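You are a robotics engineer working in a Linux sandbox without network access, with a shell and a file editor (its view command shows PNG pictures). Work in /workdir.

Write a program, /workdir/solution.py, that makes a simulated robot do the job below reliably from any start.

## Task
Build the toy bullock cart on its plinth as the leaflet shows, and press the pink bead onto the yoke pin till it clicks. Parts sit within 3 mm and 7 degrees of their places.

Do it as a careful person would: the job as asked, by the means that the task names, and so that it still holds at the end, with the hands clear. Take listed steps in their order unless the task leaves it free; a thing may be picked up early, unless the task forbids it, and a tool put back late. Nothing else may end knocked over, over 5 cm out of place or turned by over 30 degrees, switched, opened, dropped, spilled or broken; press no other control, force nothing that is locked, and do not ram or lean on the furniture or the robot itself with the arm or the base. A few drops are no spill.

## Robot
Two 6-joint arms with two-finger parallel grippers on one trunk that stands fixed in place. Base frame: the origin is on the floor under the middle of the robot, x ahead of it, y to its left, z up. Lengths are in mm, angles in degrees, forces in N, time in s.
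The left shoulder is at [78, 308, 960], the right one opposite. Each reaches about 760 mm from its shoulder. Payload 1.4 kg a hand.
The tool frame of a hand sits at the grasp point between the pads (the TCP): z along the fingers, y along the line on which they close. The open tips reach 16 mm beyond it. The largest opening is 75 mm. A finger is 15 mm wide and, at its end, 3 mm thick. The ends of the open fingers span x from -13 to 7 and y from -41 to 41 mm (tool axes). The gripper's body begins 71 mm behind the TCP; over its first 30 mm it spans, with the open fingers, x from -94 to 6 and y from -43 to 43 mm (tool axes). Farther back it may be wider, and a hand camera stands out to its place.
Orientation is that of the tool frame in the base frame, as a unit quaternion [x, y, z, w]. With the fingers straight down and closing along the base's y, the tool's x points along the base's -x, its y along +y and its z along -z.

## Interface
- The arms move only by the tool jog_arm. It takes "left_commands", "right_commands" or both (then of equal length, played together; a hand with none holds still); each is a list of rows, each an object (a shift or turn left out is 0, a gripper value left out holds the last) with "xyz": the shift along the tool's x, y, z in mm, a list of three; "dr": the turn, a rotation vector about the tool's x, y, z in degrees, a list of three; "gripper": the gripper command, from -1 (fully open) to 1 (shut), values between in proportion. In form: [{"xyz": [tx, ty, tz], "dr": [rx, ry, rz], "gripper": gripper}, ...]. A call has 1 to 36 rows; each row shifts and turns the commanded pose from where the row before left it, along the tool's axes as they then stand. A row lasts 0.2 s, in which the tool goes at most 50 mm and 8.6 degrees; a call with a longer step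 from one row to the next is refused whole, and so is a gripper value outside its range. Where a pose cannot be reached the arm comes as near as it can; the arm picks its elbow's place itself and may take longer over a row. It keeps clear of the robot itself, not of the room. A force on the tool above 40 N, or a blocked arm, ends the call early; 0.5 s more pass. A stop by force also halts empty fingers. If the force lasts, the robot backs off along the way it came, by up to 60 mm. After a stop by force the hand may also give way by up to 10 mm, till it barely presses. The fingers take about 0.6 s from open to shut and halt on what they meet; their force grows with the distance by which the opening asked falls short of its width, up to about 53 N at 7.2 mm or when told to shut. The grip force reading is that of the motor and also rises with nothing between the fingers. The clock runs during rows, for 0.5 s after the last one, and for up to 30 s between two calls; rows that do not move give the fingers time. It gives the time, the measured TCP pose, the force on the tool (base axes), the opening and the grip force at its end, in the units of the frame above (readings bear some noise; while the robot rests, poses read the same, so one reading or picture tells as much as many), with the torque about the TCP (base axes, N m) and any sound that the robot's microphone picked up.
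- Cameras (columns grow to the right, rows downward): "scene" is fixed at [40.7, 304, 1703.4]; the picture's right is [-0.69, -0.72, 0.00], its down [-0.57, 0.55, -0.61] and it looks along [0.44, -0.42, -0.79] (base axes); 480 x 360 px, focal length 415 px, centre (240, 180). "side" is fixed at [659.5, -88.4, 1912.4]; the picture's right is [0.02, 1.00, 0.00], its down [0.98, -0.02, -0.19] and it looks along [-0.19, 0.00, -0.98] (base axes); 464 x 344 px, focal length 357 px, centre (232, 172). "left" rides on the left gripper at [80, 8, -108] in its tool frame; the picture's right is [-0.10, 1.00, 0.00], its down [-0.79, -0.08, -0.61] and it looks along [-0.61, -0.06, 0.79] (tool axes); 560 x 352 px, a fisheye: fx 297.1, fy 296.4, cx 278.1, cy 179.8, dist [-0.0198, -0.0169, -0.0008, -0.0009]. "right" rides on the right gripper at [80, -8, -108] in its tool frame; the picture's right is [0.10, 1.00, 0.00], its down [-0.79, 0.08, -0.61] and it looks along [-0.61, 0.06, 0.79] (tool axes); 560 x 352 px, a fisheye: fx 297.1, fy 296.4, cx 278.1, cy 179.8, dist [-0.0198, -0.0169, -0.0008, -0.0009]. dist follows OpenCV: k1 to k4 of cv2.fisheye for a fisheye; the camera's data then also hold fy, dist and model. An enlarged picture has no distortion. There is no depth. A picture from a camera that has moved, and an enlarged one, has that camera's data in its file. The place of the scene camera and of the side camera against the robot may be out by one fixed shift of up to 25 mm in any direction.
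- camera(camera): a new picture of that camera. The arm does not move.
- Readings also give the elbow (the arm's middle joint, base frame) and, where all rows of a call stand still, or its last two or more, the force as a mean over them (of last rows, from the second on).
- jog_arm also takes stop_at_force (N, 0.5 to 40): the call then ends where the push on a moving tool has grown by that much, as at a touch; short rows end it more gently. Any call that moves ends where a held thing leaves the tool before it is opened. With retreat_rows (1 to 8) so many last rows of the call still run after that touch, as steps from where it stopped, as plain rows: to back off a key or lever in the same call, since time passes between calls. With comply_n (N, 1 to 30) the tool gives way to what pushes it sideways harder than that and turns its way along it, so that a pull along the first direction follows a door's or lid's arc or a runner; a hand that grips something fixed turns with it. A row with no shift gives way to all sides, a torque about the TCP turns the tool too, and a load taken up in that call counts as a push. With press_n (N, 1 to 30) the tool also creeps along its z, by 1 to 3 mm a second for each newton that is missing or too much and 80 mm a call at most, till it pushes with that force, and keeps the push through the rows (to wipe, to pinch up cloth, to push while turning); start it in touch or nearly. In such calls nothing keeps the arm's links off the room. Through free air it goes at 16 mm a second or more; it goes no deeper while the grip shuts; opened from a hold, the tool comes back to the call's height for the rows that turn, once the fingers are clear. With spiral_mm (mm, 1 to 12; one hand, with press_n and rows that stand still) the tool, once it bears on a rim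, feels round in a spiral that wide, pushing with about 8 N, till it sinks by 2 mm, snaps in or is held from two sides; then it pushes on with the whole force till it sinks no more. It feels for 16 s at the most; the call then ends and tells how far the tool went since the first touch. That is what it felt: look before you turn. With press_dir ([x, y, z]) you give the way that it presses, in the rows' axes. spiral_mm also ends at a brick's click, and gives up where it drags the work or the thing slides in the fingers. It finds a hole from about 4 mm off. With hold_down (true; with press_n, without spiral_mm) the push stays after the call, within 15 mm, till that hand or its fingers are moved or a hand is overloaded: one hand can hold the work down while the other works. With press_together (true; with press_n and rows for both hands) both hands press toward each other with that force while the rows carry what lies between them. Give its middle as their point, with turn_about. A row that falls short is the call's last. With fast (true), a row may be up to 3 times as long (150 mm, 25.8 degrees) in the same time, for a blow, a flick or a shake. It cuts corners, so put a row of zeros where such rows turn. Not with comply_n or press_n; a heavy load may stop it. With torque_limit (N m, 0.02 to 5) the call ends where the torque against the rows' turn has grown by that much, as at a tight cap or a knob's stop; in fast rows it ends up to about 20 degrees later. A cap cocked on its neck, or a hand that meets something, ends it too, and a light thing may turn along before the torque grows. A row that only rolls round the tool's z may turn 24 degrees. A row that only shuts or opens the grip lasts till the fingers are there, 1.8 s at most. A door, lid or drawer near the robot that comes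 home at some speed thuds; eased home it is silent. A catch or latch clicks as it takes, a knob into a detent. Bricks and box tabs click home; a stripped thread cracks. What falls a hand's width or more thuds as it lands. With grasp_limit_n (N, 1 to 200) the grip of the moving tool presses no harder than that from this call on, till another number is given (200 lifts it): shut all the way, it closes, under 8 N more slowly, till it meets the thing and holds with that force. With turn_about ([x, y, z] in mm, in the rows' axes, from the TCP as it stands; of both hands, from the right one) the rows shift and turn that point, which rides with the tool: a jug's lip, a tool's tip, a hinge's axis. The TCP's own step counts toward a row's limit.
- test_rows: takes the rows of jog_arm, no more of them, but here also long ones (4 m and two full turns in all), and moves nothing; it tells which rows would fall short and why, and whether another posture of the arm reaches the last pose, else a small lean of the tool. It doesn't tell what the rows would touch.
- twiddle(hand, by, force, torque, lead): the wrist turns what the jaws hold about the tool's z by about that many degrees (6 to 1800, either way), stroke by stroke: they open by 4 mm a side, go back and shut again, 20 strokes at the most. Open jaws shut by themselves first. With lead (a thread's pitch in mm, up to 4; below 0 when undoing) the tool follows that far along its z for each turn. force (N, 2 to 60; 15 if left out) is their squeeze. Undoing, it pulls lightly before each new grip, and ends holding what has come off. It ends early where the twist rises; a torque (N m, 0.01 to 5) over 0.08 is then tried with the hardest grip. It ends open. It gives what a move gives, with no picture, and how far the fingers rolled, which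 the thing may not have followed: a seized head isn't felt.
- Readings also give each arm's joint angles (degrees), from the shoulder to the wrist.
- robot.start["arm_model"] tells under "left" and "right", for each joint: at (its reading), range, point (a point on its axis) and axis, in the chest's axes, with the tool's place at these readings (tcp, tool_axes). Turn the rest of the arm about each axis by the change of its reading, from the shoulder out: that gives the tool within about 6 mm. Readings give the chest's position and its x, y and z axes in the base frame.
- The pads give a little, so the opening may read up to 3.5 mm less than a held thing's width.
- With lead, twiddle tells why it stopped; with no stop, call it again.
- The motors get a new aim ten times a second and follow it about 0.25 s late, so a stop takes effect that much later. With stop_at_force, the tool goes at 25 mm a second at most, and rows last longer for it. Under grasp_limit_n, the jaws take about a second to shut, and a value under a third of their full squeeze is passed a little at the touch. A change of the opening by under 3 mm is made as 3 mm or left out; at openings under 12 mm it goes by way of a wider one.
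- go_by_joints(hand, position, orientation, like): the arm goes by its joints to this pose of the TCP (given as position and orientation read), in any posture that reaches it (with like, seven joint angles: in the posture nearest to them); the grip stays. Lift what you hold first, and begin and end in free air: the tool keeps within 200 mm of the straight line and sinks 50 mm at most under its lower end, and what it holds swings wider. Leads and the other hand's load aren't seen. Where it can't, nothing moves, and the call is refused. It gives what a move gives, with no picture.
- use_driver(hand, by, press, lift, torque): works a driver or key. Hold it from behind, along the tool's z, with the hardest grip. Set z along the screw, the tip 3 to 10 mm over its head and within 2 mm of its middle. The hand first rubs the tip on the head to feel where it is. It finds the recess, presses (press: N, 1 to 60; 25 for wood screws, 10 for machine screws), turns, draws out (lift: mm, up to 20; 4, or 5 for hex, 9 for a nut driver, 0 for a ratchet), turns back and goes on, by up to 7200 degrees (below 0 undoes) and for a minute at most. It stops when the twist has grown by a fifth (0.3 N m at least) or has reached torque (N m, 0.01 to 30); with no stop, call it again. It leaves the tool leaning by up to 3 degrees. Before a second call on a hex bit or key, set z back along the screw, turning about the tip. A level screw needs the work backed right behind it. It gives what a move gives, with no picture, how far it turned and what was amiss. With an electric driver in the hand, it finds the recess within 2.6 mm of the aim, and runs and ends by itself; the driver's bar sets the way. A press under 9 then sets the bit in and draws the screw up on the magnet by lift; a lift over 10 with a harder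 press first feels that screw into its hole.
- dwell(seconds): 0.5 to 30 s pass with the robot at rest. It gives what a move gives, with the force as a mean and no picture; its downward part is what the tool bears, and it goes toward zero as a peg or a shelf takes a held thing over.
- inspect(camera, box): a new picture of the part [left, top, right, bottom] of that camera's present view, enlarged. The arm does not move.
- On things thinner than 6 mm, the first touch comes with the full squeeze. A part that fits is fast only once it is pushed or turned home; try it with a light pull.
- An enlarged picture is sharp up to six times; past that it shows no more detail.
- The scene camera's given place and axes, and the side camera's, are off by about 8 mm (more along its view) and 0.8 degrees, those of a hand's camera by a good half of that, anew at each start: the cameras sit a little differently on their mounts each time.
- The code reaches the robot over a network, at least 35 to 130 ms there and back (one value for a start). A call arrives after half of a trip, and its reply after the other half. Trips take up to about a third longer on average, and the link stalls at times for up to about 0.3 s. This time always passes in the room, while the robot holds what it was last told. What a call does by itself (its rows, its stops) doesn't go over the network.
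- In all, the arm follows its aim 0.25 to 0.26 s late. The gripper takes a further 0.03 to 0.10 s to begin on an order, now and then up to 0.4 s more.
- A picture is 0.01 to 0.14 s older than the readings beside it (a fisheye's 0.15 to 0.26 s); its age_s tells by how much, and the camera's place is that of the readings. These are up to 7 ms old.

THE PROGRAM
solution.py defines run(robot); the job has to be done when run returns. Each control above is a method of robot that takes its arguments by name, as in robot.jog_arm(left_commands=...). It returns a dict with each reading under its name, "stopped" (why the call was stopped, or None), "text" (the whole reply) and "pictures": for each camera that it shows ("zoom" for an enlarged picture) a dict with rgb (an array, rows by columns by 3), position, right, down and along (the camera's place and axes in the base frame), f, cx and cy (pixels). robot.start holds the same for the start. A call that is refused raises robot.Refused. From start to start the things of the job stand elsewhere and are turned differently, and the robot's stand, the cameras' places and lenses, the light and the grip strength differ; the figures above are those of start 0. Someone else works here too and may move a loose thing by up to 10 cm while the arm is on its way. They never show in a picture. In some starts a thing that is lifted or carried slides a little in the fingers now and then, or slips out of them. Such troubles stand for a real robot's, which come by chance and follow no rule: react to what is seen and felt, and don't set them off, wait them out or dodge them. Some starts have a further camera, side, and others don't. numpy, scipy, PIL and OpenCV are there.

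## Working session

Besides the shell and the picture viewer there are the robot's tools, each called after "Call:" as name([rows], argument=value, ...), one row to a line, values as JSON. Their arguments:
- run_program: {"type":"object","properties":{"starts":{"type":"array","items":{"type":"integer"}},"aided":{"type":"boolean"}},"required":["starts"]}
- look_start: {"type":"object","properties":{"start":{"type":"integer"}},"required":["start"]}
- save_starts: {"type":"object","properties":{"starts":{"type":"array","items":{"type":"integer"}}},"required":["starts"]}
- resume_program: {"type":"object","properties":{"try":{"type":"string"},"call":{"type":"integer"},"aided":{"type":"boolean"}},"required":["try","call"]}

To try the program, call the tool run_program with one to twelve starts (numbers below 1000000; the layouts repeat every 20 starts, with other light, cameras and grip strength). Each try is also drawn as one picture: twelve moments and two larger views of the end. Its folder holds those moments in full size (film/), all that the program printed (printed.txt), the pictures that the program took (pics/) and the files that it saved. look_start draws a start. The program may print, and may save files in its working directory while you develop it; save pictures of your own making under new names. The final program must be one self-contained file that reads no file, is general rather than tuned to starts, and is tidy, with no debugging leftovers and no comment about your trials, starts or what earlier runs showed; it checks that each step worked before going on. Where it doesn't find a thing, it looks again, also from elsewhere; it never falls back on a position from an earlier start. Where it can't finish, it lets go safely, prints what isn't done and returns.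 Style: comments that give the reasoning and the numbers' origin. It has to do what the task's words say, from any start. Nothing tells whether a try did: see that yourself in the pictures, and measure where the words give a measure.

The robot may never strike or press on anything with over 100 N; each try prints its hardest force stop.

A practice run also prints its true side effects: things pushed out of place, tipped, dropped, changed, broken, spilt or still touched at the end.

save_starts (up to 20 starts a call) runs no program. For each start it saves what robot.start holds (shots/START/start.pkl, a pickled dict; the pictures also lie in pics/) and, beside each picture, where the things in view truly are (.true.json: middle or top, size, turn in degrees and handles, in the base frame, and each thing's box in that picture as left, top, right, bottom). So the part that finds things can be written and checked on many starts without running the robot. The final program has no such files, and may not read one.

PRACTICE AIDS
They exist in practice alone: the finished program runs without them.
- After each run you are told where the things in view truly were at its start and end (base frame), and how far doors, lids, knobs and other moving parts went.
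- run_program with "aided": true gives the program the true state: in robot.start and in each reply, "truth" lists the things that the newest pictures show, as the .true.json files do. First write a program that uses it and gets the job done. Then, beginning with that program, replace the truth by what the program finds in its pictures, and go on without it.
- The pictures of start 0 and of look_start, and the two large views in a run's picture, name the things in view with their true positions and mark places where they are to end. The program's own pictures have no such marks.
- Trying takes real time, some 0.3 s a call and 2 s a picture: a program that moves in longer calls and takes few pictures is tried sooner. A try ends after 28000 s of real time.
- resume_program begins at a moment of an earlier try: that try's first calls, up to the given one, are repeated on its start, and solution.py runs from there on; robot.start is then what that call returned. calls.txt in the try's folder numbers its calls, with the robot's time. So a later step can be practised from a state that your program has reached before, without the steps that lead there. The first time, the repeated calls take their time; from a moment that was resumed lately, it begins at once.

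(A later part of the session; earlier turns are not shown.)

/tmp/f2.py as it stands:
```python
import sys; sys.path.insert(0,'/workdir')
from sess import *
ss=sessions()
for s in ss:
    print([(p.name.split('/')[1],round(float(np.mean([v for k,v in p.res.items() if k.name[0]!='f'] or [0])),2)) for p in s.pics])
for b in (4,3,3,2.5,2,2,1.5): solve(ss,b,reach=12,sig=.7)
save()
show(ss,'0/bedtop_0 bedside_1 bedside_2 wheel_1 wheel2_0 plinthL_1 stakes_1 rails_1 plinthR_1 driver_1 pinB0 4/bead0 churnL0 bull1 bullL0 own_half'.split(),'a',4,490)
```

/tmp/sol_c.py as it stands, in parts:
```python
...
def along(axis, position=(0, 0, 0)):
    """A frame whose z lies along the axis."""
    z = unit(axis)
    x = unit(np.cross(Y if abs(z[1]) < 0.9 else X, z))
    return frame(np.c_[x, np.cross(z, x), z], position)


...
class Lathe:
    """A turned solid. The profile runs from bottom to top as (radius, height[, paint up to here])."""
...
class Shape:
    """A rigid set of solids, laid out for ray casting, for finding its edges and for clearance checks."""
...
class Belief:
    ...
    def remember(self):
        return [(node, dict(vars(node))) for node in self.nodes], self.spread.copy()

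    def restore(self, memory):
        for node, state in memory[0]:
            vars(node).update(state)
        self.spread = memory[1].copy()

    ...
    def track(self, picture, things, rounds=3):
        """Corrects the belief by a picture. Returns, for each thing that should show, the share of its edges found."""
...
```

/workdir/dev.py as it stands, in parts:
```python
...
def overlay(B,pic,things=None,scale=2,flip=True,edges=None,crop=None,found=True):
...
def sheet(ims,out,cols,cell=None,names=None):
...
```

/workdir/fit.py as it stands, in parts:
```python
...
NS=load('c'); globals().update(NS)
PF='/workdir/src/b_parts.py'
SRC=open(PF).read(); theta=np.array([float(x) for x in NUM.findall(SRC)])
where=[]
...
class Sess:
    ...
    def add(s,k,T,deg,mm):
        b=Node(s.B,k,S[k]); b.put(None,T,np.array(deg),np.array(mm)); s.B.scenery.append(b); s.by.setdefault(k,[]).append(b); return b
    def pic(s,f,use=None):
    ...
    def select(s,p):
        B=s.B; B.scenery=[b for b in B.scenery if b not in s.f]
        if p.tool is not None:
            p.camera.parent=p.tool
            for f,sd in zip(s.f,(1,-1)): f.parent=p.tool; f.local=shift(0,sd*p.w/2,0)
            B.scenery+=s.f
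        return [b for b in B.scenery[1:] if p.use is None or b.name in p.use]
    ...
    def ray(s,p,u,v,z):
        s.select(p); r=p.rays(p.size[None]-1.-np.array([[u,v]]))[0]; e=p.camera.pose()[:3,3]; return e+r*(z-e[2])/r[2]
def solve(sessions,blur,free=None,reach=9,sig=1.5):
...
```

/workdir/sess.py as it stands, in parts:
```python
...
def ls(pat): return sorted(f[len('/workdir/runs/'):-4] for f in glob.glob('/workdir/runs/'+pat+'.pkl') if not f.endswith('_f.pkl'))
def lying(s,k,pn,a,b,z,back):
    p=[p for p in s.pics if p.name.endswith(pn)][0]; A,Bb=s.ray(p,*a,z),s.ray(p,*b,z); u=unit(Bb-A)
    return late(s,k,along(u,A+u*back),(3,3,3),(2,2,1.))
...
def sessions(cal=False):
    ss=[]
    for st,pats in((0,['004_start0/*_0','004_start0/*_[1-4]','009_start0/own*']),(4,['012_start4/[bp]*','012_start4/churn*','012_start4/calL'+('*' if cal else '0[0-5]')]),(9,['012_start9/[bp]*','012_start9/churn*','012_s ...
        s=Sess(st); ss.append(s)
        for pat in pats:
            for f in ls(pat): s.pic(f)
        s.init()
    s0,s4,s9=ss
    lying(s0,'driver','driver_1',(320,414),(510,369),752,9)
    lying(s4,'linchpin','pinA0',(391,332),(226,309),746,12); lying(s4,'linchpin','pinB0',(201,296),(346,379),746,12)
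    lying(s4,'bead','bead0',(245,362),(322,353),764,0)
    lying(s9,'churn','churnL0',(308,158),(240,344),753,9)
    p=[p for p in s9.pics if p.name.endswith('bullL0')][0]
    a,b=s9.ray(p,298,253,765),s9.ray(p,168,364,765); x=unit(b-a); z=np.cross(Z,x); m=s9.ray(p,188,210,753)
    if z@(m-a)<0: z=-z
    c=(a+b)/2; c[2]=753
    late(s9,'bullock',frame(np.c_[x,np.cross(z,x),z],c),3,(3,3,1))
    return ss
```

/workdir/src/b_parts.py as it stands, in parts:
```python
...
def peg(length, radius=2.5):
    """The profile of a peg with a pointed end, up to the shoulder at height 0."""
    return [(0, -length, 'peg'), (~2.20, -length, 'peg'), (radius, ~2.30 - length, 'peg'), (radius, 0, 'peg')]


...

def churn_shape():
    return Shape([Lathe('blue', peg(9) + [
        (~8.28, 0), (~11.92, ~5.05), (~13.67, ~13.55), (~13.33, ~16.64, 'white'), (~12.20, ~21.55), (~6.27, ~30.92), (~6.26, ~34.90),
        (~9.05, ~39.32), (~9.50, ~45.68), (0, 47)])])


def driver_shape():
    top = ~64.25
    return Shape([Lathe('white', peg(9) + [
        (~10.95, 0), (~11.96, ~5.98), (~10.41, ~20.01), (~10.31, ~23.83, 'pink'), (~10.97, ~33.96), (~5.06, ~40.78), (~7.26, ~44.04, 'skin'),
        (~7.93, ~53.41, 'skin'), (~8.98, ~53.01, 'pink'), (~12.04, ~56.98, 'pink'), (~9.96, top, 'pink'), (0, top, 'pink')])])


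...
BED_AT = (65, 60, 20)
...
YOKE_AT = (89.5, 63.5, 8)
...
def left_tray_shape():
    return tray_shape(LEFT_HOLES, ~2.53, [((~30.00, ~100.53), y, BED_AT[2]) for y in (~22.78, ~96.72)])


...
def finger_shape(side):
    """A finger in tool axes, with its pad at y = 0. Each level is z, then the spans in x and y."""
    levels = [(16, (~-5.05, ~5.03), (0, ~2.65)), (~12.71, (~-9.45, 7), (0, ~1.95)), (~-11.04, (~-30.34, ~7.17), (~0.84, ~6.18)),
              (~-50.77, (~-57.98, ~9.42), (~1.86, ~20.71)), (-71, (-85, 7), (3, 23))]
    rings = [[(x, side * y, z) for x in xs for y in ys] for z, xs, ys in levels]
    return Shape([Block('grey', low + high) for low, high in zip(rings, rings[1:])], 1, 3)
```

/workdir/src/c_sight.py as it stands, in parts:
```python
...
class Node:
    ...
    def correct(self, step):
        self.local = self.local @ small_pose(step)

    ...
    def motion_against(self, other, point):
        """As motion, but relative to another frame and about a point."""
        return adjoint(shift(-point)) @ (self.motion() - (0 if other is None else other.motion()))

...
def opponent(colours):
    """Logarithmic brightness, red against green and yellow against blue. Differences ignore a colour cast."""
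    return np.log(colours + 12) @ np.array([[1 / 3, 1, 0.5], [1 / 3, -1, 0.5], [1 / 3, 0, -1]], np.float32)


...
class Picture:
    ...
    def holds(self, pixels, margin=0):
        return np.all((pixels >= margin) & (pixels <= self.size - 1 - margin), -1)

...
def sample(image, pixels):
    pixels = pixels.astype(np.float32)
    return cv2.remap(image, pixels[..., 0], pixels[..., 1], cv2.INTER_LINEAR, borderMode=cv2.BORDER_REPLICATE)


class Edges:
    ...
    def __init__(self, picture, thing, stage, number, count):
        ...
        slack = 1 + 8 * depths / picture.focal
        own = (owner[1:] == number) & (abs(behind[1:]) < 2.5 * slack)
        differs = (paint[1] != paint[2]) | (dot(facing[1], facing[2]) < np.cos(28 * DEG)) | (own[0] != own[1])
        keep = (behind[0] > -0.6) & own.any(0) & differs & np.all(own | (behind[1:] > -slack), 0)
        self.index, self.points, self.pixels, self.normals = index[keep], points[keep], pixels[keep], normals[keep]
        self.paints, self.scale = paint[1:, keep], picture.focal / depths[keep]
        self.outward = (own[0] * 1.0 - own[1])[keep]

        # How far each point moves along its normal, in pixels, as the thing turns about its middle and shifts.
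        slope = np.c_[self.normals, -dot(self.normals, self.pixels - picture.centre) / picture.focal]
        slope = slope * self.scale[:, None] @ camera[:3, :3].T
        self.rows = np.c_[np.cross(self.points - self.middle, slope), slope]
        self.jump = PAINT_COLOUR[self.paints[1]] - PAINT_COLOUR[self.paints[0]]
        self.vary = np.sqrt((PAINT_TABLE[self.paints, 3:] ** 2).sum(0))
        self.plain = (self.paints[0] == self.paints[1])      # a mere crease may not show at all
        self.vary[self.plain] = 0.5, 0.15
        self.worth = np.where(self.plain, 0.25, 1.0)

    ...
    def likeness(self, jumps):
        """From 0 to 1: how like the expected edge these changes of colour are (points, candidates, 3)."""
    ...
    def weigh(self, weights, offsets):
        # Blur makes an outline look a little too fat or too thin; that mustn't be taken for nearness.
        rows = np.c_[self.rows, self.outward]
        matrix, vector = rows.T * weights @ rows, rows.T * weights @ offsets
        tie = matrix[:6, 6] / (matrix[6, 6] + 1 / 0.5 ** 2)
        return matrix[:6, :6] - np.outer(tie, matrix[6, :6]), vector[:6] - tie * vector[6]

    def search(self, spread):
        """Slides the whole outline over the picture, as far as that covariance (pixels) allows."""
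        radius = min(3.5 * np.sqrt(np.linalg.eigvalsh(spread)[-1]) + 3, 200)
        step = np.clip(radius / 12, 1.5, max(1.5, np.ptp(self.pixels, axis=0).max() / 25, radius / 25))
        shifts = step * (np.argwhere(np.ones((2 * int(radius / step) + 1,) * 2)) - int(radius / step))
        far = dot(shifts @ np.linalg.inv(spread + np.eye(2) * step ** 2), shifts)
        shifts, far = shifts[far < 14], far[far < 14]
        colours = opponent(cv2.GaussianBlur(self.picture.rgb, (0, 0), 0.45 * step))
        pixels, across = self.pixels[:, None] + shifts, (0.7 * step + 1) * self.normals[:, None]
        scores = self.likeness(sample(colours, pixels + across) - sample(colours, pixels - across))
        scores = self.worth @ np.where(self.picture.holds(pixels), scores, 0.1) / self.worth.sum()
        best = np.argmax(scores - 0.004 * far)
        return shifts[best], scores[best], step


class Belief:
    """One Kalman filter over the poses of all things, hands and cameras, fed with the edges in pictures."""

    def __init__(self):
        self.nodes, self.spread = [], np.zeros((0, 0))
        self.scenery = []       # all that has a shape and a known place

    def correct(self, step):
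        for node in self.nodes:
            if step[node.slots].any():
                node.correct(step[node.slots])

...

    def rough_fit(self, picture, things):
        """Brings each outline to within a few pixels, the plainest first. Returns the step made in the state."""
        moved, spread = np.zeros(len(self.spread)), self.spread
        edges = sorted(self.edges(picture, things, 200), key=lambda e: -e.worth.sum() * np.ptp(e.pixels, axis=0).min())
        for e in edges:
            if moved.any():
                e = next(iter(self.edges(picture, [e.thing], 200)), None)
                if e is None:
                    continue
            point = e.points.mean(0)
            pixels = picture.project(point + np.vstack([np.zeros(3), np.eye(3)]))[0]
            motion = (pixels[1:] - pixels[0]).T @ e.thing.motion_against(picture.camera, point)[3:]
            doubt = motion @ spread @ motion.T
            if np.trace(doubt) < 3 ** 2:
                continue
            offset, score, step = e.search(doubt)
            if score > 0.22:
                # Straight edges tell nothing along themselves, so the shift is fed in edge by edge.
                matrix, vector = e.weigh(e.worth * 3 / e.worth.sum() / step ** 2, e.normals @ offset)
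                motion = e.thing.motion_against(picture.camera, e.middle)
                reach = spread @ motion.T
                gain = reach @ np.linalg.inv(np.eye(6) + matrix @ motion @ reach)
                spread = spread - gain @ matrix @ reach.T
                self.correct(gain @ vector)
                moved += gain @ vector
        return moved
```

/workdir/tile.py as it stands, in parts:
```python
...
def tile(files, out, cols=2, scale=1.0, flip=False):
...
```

View /workdir/v/a.png

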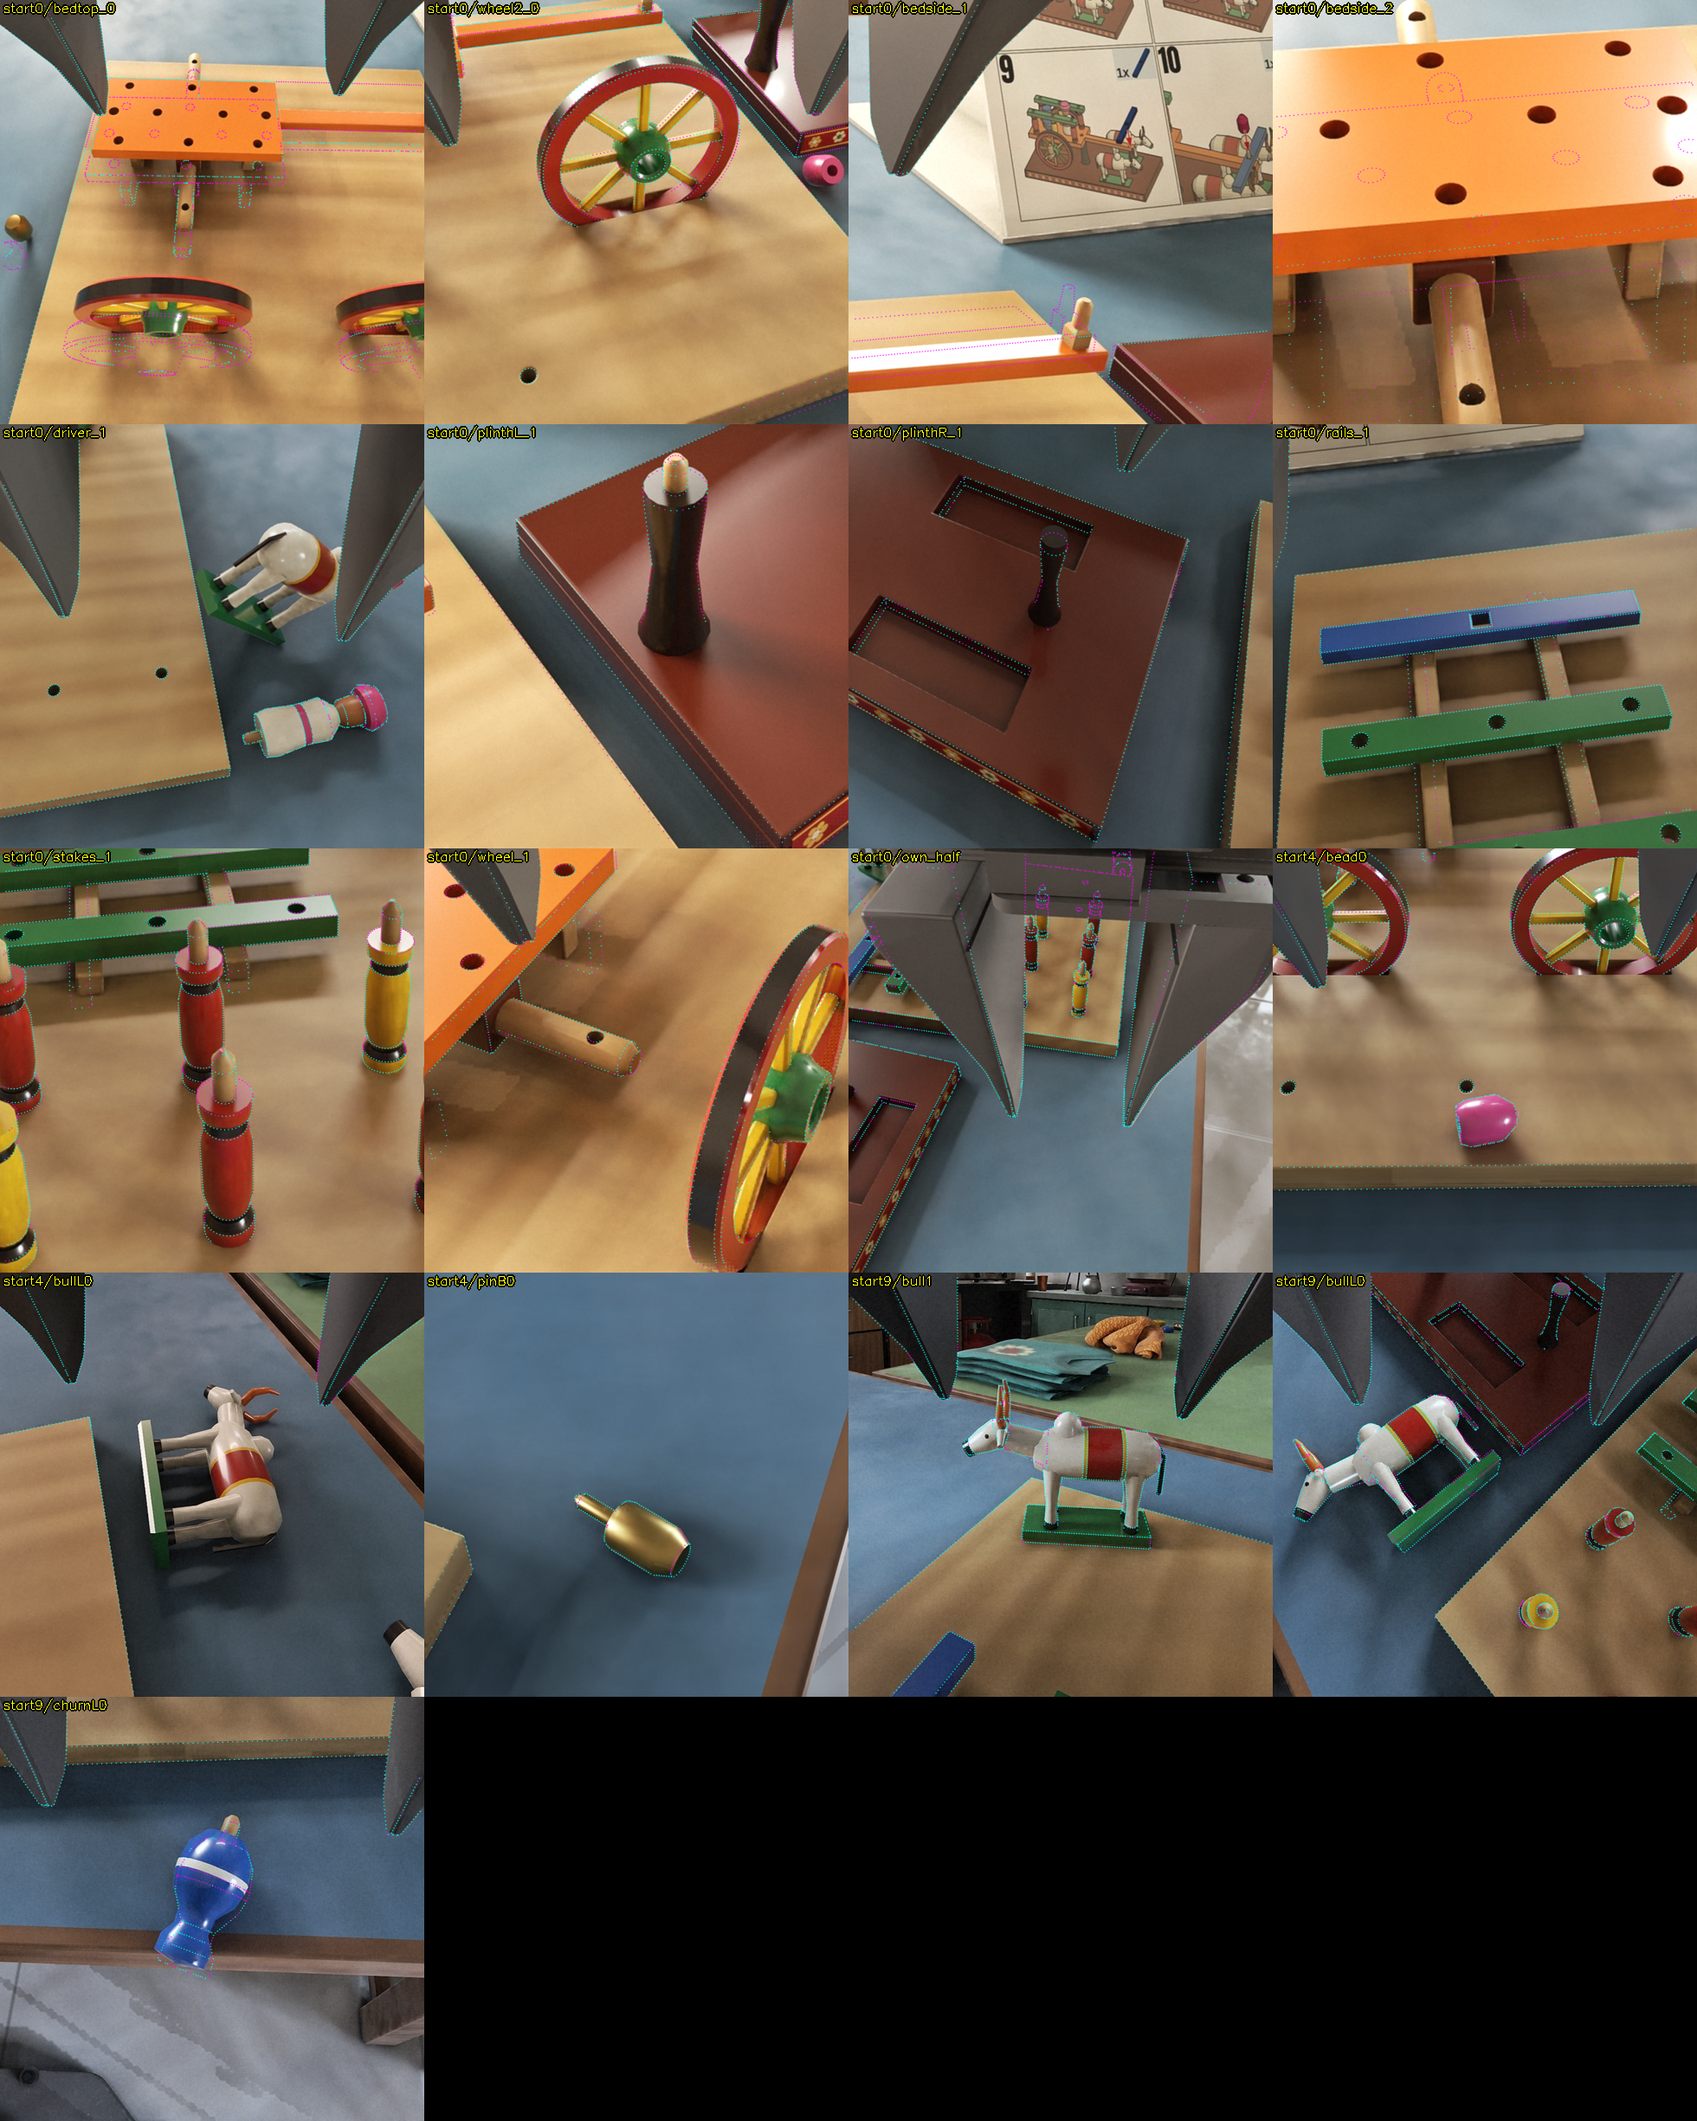

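```bash
cd /workdir && python3 - <<'EOF'
s=open('src/c_sight.py').read()
a=s.index("        # How far each point moves along its normal"); b=s.index("        self.jump = PAINT")
s=s[:a]+'''        # How each point moves in the picture, and along its normal, as the thing turns about its middle and shifts.
        slope = np.dstack([np.tile(np.eye(2), (len(self), 1, 1)), (picture.centre - self.pixels) / picture.focal])
        slope = slope * self.scale[:, None, None] @ camera[:3, :3].T
        self.flow = np.dstack([np.cross((self.points - self.middle)[:, None], slope), slope])
        self.rows = (self.normals[..., None] * self.flow).sum(1)
'''+s[b:]
a=s.index("    def search(self, spread):"); b=s.index("class Belief:")
s=s[:a]+'''    def agreement(self, colours, moves, step):
        """How much of the outline meets edges in a blurred picture, for each set of moves (points, sets, 2)."""
        pixels, across = self.pixels[:, None] + moves, (0.7 * step + 1) * self.normals[:, None]
        scores = self.likeness(sample(colours, pixels + across) - sample(colours, pixels - across))
        return self.worth @ np.where(self.picture.holds(pixels), scores, 0.15)


'''+s[b:]
a=s.index("    def rough_fit")
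s=s[:a]+'''    def rough_fit(self, picture, things):
        """Brings the outlines to within a few pixels. Returns the step made in the state.

        Each thing in turn, the plainest first, is slid over the picture as far as its doubt allows, and with
        it all that would have to move along."""
        moved, spread, done = np.zeros(len(self.spread)), self.spread, set()
        edges = self.edges(picture, things, 100)
        while any(e.thing not in done for e in edges):
            leader = max((e for e in edges if e.thing not in done), key=lambda e: e.worth.sum() * np.ptp(e.pixels, axis=0).min())
            done.add(leader.thing)
            motions = {e: e.thing.motion_against(picture.camera, e.middle) for e in edges}
            slide = leader.flow.mean(0) @ motions[leader]
            doubt = slide @ spread @ slide.T
            if np.trace(doubt) < 3.5 ** 2:
                continue
            radius = min(3.5 * np.sqrt(np.linalg.eigvalsh(doubt)[-1]) + 3, 220)
            step = np.clip(radius / 11, 1.5, max(1.5, np.ptp(leader.pixels, axis=0).max() / 20, radius / 25))
            shifts = step * (np.argwhere(np.ones((2 * int(radius / step) + 1,) * 2)) - int(radius / step))
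            doubt += np.eye(2) * (step / 2) ** 2
            far = dot(shifts @ np.linalg.inv(doubt), shifts)
            shifts, far = shifts[far < 14], far[far < 14]
            states = spread @ slide.T @ np.linalg.inv(doubt)
            group = []
            for e in edges:
                own = e.flow.mean(0) @ motions[e]
                if e is leader or np.trace(own @ states @ doubt @ (own @ states).T) > 0.75 * np.trace(own @ spread @ own.T):
                    group.append(e)
            colours = opponent(cv2.GaussianBlur(picture.rgb, (0, 0), 0.45 * step))
            scores = sum(e.agreement(colours, np.swapaxes(e.flow @ (motions[e] @ states) @ shifts.T, 1, 2), step) for e in group)
            scores /= sum(e.worth.sum() for e in group)
            best = np.argmax(scores - 0.004 * far)
            if scores[best] < 0.2:
                continue
            # Straight edges tell nothing along themselves, so the shift is fed in edge by edge, as a weak hint.
            matrix, vector = leader.weigh(leader.worth * 3 / leader.worth.sum() / step ** 2,
                                          leader.rows @ motions[leader] @ states @ shifts[best])
            reach = spread @ motions[leader].T
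            spread = spread - reach @ np.linalg.solve(np.eye(6) + matrix @ motions[leader] @ reach, matrix) @ reach.T
            self.correct(states @ shifts[best])
            moved += states @ shifts[best]
            edges = self.edges(picture, things, 100)
        return moved
'''
open('src/c_sight.py','w').write(s)
s=open('src/b_parts.py').read()
a=s.index("def churn_shape"); b=s.index("def driver_shape")
s=s[:a]+'''def churn_shape():
    return Shape([Lathe('blue', peg(9) + [
        (~7.00, 0), (~12.00, ~6.00), (~14.00, ~14.00), (~14.00, ~17.00, 'white'), (~12.00, ~24.00), (~6.00, ~32.00), (~6.00, ~36.00),
        (~9.00, ~42.00), (~9.00, ~45.50), (0, 47)])])


'''+s[b:]
s=s.replace("for y in (~","for y in (~")
import re
s=re.sub(r"y, BED_AT\[2\]\) for y in \(.*?\)","y, BED_AT[2]) for y in (~25.00, ~95.00)",s)
s=re.sub(r"y, YOKE_AT\[2\]\) for y in \(.*?\)","y, YOKE_AT[2]) for y in (~38.00, ~84.00)",s)
s=s.replace("for low, high in zip(rings, rings[1:])], 1, 3)","for low, high in zip(rings, rings[1:])], 1, 3)")
open('src/b_parts.py','w').write(s)
s=open('sess.py').read()
s=s.replace("lying(s9,'churn','churnL0',(308,158),(240,344),753,9)","lying(s9,'churn','churnL0',(308,158),(240,344),753,9,-8)").replace("def lying(s,k,pn,a,b,z,back):","def lying(s,k,pn,a,b,z,back,dip=0):").replace("A,Bb=s.ray(p,*a,z),s.ray(p,*b,z);","A,Bb=s.ray(p,*a,z-dip*.5),s.ray(p,*b,z+dip*.5);")
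s=s.replace("    s0,s4,s9=ss\n","    s0,s4,s9=ss\n    s0.pics=[p for p in s0.pics if not p.name.endswith('own_half') and not p.name.endswith('own_open') and not p.name.endswith('own_shut')]+[setattr(p,'use',('fp','fm')) or p for p in s0.pics if '/own' in p.name]\n")
open('sess.py','w').write(s)
EOF
export OMP_NUM_THREADS=1 OPENBLAS_NUM_THREADS=1; time python3 /tmp/f2.py | cut -c1-900
```

```text
[('bedside_0', 0.07), ('bedtop_0', 0.2), ('bull_0', 0.8), ('driver_0', 0.87), ('plinthL_0', 0.71), ('plinthR_0', 0.74), ('rails2_0', 0.82), ('rails_0', 0.78), ('stakes_0', 0.74), ('wheel2_0', 0.71), ('wheel_0', 0.71), ('bedside_1', 0.26), ('bedside_2', 0.23), ('bedside_3', 0.25), ('bedside_4', 0.03), ('bedtop_1', 0.52), ('bedtop_2', 0.39), ('bedtop_3', 0.8), ('driver_1', 0.87), ('plinthL_1', 0.69), ('plinthL_2', 0.77), ('plinthR_1', 0.82), ('rails2_1', 0.76), ('rails2_2', 0.81), ('rails_1', 0.83), ('rails_2', 0.77), ('stakes_1', 0.71), ('stakes_2', 0.81), ('wheel2_1', 0.88), ('wheel2_2', 0.73), ('wheel_1', 0.68), ('wheel_2', 0.82), ('own_half', 0.64), ('own_open', 0.71), ('own_shut', 0.55)]
[('bead0', 0.72), ('bead1', 0.75), ('bedlow0', 0.43), ('bedlow1', 0.51), ('bullL0', 0.78), ('pinA0', 0.88), ('pinA1', 0.84), ('pinB0', 0.89), ('plinth0', 0.79), ('churn0', 0.77), ('churn1', 0.79), ('calL00', 0.73), ('calL01', 0.74), ('calL02', 0.73), ('calL03', 0.8), ('calL04', 0.65), ('calL05', 0.81)]
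[('bead0', 0.78), ('bull0', 0.72), ('bull1', 0.86), ('bull2', 0.76), ('bullL0', 0.78), ('bullL1', 0.73), ('bullL2', 0.77), ('bullL3', 0.78), ('plinth0', 0.65), ('churnL0', 0.89), ('calR00', 0.75), ('calR01', 0.75), ('calR02', 0.75), ('calR03', 0.77), ('calR04', 0.73), ('calR05', 0.73)]
step 1.63 {'bed': 0.69, 'left_tray': 0.69, 'wheel': 0.68, 'fp': 0.86, 'fm': 0.86, 'linchpin': 0.69, 'rail': 0.79, 'yoke': 0.79, 'right_tray': 0.81, 'bullock': 0.79, 'driver': 0.87, 'plinth': 0.76, 'red': 0.83, 'yellow': 0.82, 'bead': 0.88, 'churn': 0.86}
step 1.43 {'bed': 0.67, 'left_tray': 0.68, 'wheel': 0.66, 'fp': 0.84, 'fm': 0.85, 'linchpin': 0.67, 'rail': 0.77, 'yoke': 0.78, 'right_tray': 0.81, 'bullock': 0.78, 'driver': 0.86, 'plinth': 0.75, 'red': 0.82, 'yellow': 0.81, 'bead': 0.86, 'churn': 0.86}
step 1.29 {'bed': 0.67, 'left_tray': 0.68, 'wheel': 0.67, 'fp': 0.84, 'fm': 0.85, 'linchpin': 0.68, 'rail': 0.77, 'yoke': 0.78, 'right_tray': 0.81, 'bullock': 0.79, 'driver': 0.86, 'plinth': 0.75, 'red': 0.82, 'yellow': 0.81, 'bead': 0.86, 'churn': 0.86}
step 0.94 {'bed': 0.66, 'left_tray': 0.68, 'wheel': 0.65, 'fp': 0.84, 'fm': 0.84, 'linchpin': 0.68, 'rail': 0.76, 'yoke': 0.77, 'right_tray': 0.8, 'bullock': 0.78, 'driver': 0.86, 'plinth': 0.73, 'red': 0.81, 'yellow': 0.8, 'bead': 0.86, 'churn': 0.86}
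step 0.64 {'bed': 0.63, 'left_tray': 0.66, 'wheel': 0.63, 'fp': 0.83, 'fm': 0.83, 'linchpin': 0.63, 'rail': 0.73, 'yoke': 0.76, 'right_tray': 0.78, 'bullock': 0.76, 'driver': 0.85, 'plinth': 0.7, 'red': 0.79, 'yellow': 0.78, 'bead': 0.86, 'churn': 0.85}
step 0.68 {'bed': 0.64, 'left_tray': 0.66, 'wheel': 0.63, 'fp': 0.83, 'fm': 0.83, 'linchpin': 0.64, 'rail': 0.73, 'yoke': 0.76, 'right_tray': 0.78, 'bullock': 0.76, 'driver': 0.85, 'plinth': 0.7, 'red': 0.79, 'yellow': 0.78, 'bead': 0.84, 'churn': 0.85}
step 0.71 {'bed': 0.61, 'left_tray': 0.64, 'wheel': 0.6, 'fp': 0.81, 'fm': 0.82, 'linchpin': 0.61, 'rail': 0.68, 'yoke': 0.73, 'right_tray': 0.75, 'bullock': 0.72, 'driver': 0.84, 'plinth': 0.66, 'red': 0.76, 'yellow': 0.75, 'bead': 0.83, 'churn': 0.84}
real	1m46.096s
user	1m44.840s
sys	0m0.820s
```

```bash
cd /workdir && export OMP_NUM_THREADS=1 OPENBLAS_NUM_THREADS=1; cat > /tmp/d1.py <<'EOF'
import sys; sys.path.insert(0,'/workdir')
import dev
src=dev.source
dev.source=lambda u: src(u).replace("            if scores[best] < 0.2:","            print(leader.thing.name,[e.thing.name for e in group],'rad %.0f step %.1f'%(radius,step),shifts[best].round(),scores[best].round(2),np.median(scores).round(2)); cv2.imwrite('/tmp/x.png',np.zeros((2,2)))\n            if scores[best] < 0.2:")
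from fit import *
ims=[]
for n in('bedside_0','bedtop_0'):
    s=Sess(0); p=s.pic('004_start0/'+n); th=s.select(p); ims.append(overlay(s.B,p,th)); m=s.B.remember(); s.B.rough_fit(p,th); ims.append(overlay(s.B,p,th)); s.B.restore(m); print(s.B.track(p,th).values()); ims.append(overlay(s.B,p,th))
sheet(ims,'a',3,600)
EOF
python3 /tmp/d1.py
```

```text
left_tray ['bed', 'left_tray', 'wheel', 'linchpin'] rad 84 step 7.6 [ 15. -69.] 0.16 0.08
bed ['bed', 'left_tray', 'wheel', 'wheel', 'linchpin'] rad 76 step 6.9 [-35. -55.] 0.12 0.07
wheel ['bed', 'left_tray', 'wheel', 'wheel', 'linchpin'] rad 99 step 9.0 [-81.  45.] 0.14 0.08
fp ['fp', 'fm'] rad 67 step 6.1 [ 12. -12.] 0.41 0.2
fm ['fm'] rad 38 step 3.5 [-3.  0.] 0.36 0.18
wheel ['bed', 'wheel', 'wheel'] rad 98 step 7.5 [-45. -75.] 0.16 0.08
linchpin ['left_tray', 'wheel', 'linchpin'] rad 102 step 4.1 [ 12. -24.] 0.09 0.06
left_tray ['bed', 'left_tray', 'wheel', 'linchpin'] rad 84 step 7.6 [ 15. -69.] 0.16 0.08
bed ['bed', 'left_tray', 'wheel', 'wheel', 'linchpin'] rad 76 step 6.9 [-35. -55.] 0.12 0.07
wheel ['bed', 'left_tray', 'wheel', 'wheel', 'linchpin'] rad 99 step 9.0 [-81.  45.] 0.14 0.08
fp ['fp', 'fm'] rad 67 step 6.1 [ 12. -12.] 0.41 0.2
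fm ['fm'] rad 38 step 3.5 [-3.  0.] 0.36 0.18
wheel ['bed', 'wheel', 'wheel'] rad 98 step 7.5 [-45. -75.] 0.16 0.08
linchpin ['left_tray', 'wheel', 'linchpin'] rad 102 step 4.1 [ 12. -24.] 0.09 0.06
dict_values([np.float64(0.07670905935150685), np.float64(0.1619537164260102), np.float64(0.04591978444196943), np.float64(0.110100584174852), np.float64(0.019894194039844368), np.float64(0.5791033199218555), np.float64(0.4671079846909303)])
left_tray ['bed', 'left_tray', 'wheel', 'linchpin'] rad 84 step 7.7 [23. 54.] 0.23 0.11
bed ['bed'] rad 32 step 2.9 [12. -3.] 0.16 0.12
fp ['fp', 'fm'] rad 58 step 5.3 [-32.  11.] 0.37 0.14
fm ['fm'] rad 35 step 3.2 [ 0. -3.] 0.62 0.09
wheel ['wheel'] rad 57 step 5.2 [-5. 57.] 0.36 0.07
wheel ['wheel'] rad 39 step 3.5 [-7.  7.] 0.22 0.07
linchpin ['linchpin'] rad 25 step 1.9 [ 7. 19.] 0.64 0.06
left_tray ['bed', 'left_tray', 'wheel', 'linchpin'] rad 84 step 7.7 [23. 54.] 0.23 0.11
bed ['bed'] rad 32 step 2.9 [12. -3.] 0.16 0.12
fp ['fp', 'fm'] rad 58 step 5.3 [-32.  11.] 0.37 0.14
fm ['fm'] rad 35 step 3.2 [ 0. -3.] 0.62 0.09
wheel ['wheel'] rad 57 step 5.2 [-5. 57.] 0.36 0.07
wheel ['wheel'] rad 39 step 3.5 [-7.  7.] 0.22 0.07
linchpin ['linchpin'] rad 25 step 1.9 [ 7. 19.] 0.64 0.06
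dict_values([np.float64(0.19805429137459246), np.float64(0.6416180832092514), np.float64(0.15917855729480815), np.float64(0.645448130617601), np.float64(0.8158669967978016), np.float64(0.17690684837972995), np.float64(0.8195438996744233)])[ WARN:0@0.469] global loadsave.cpp:1063 imwrite_ Unsupported depth image for selected encoder is fallbacked to CV_8U.
```

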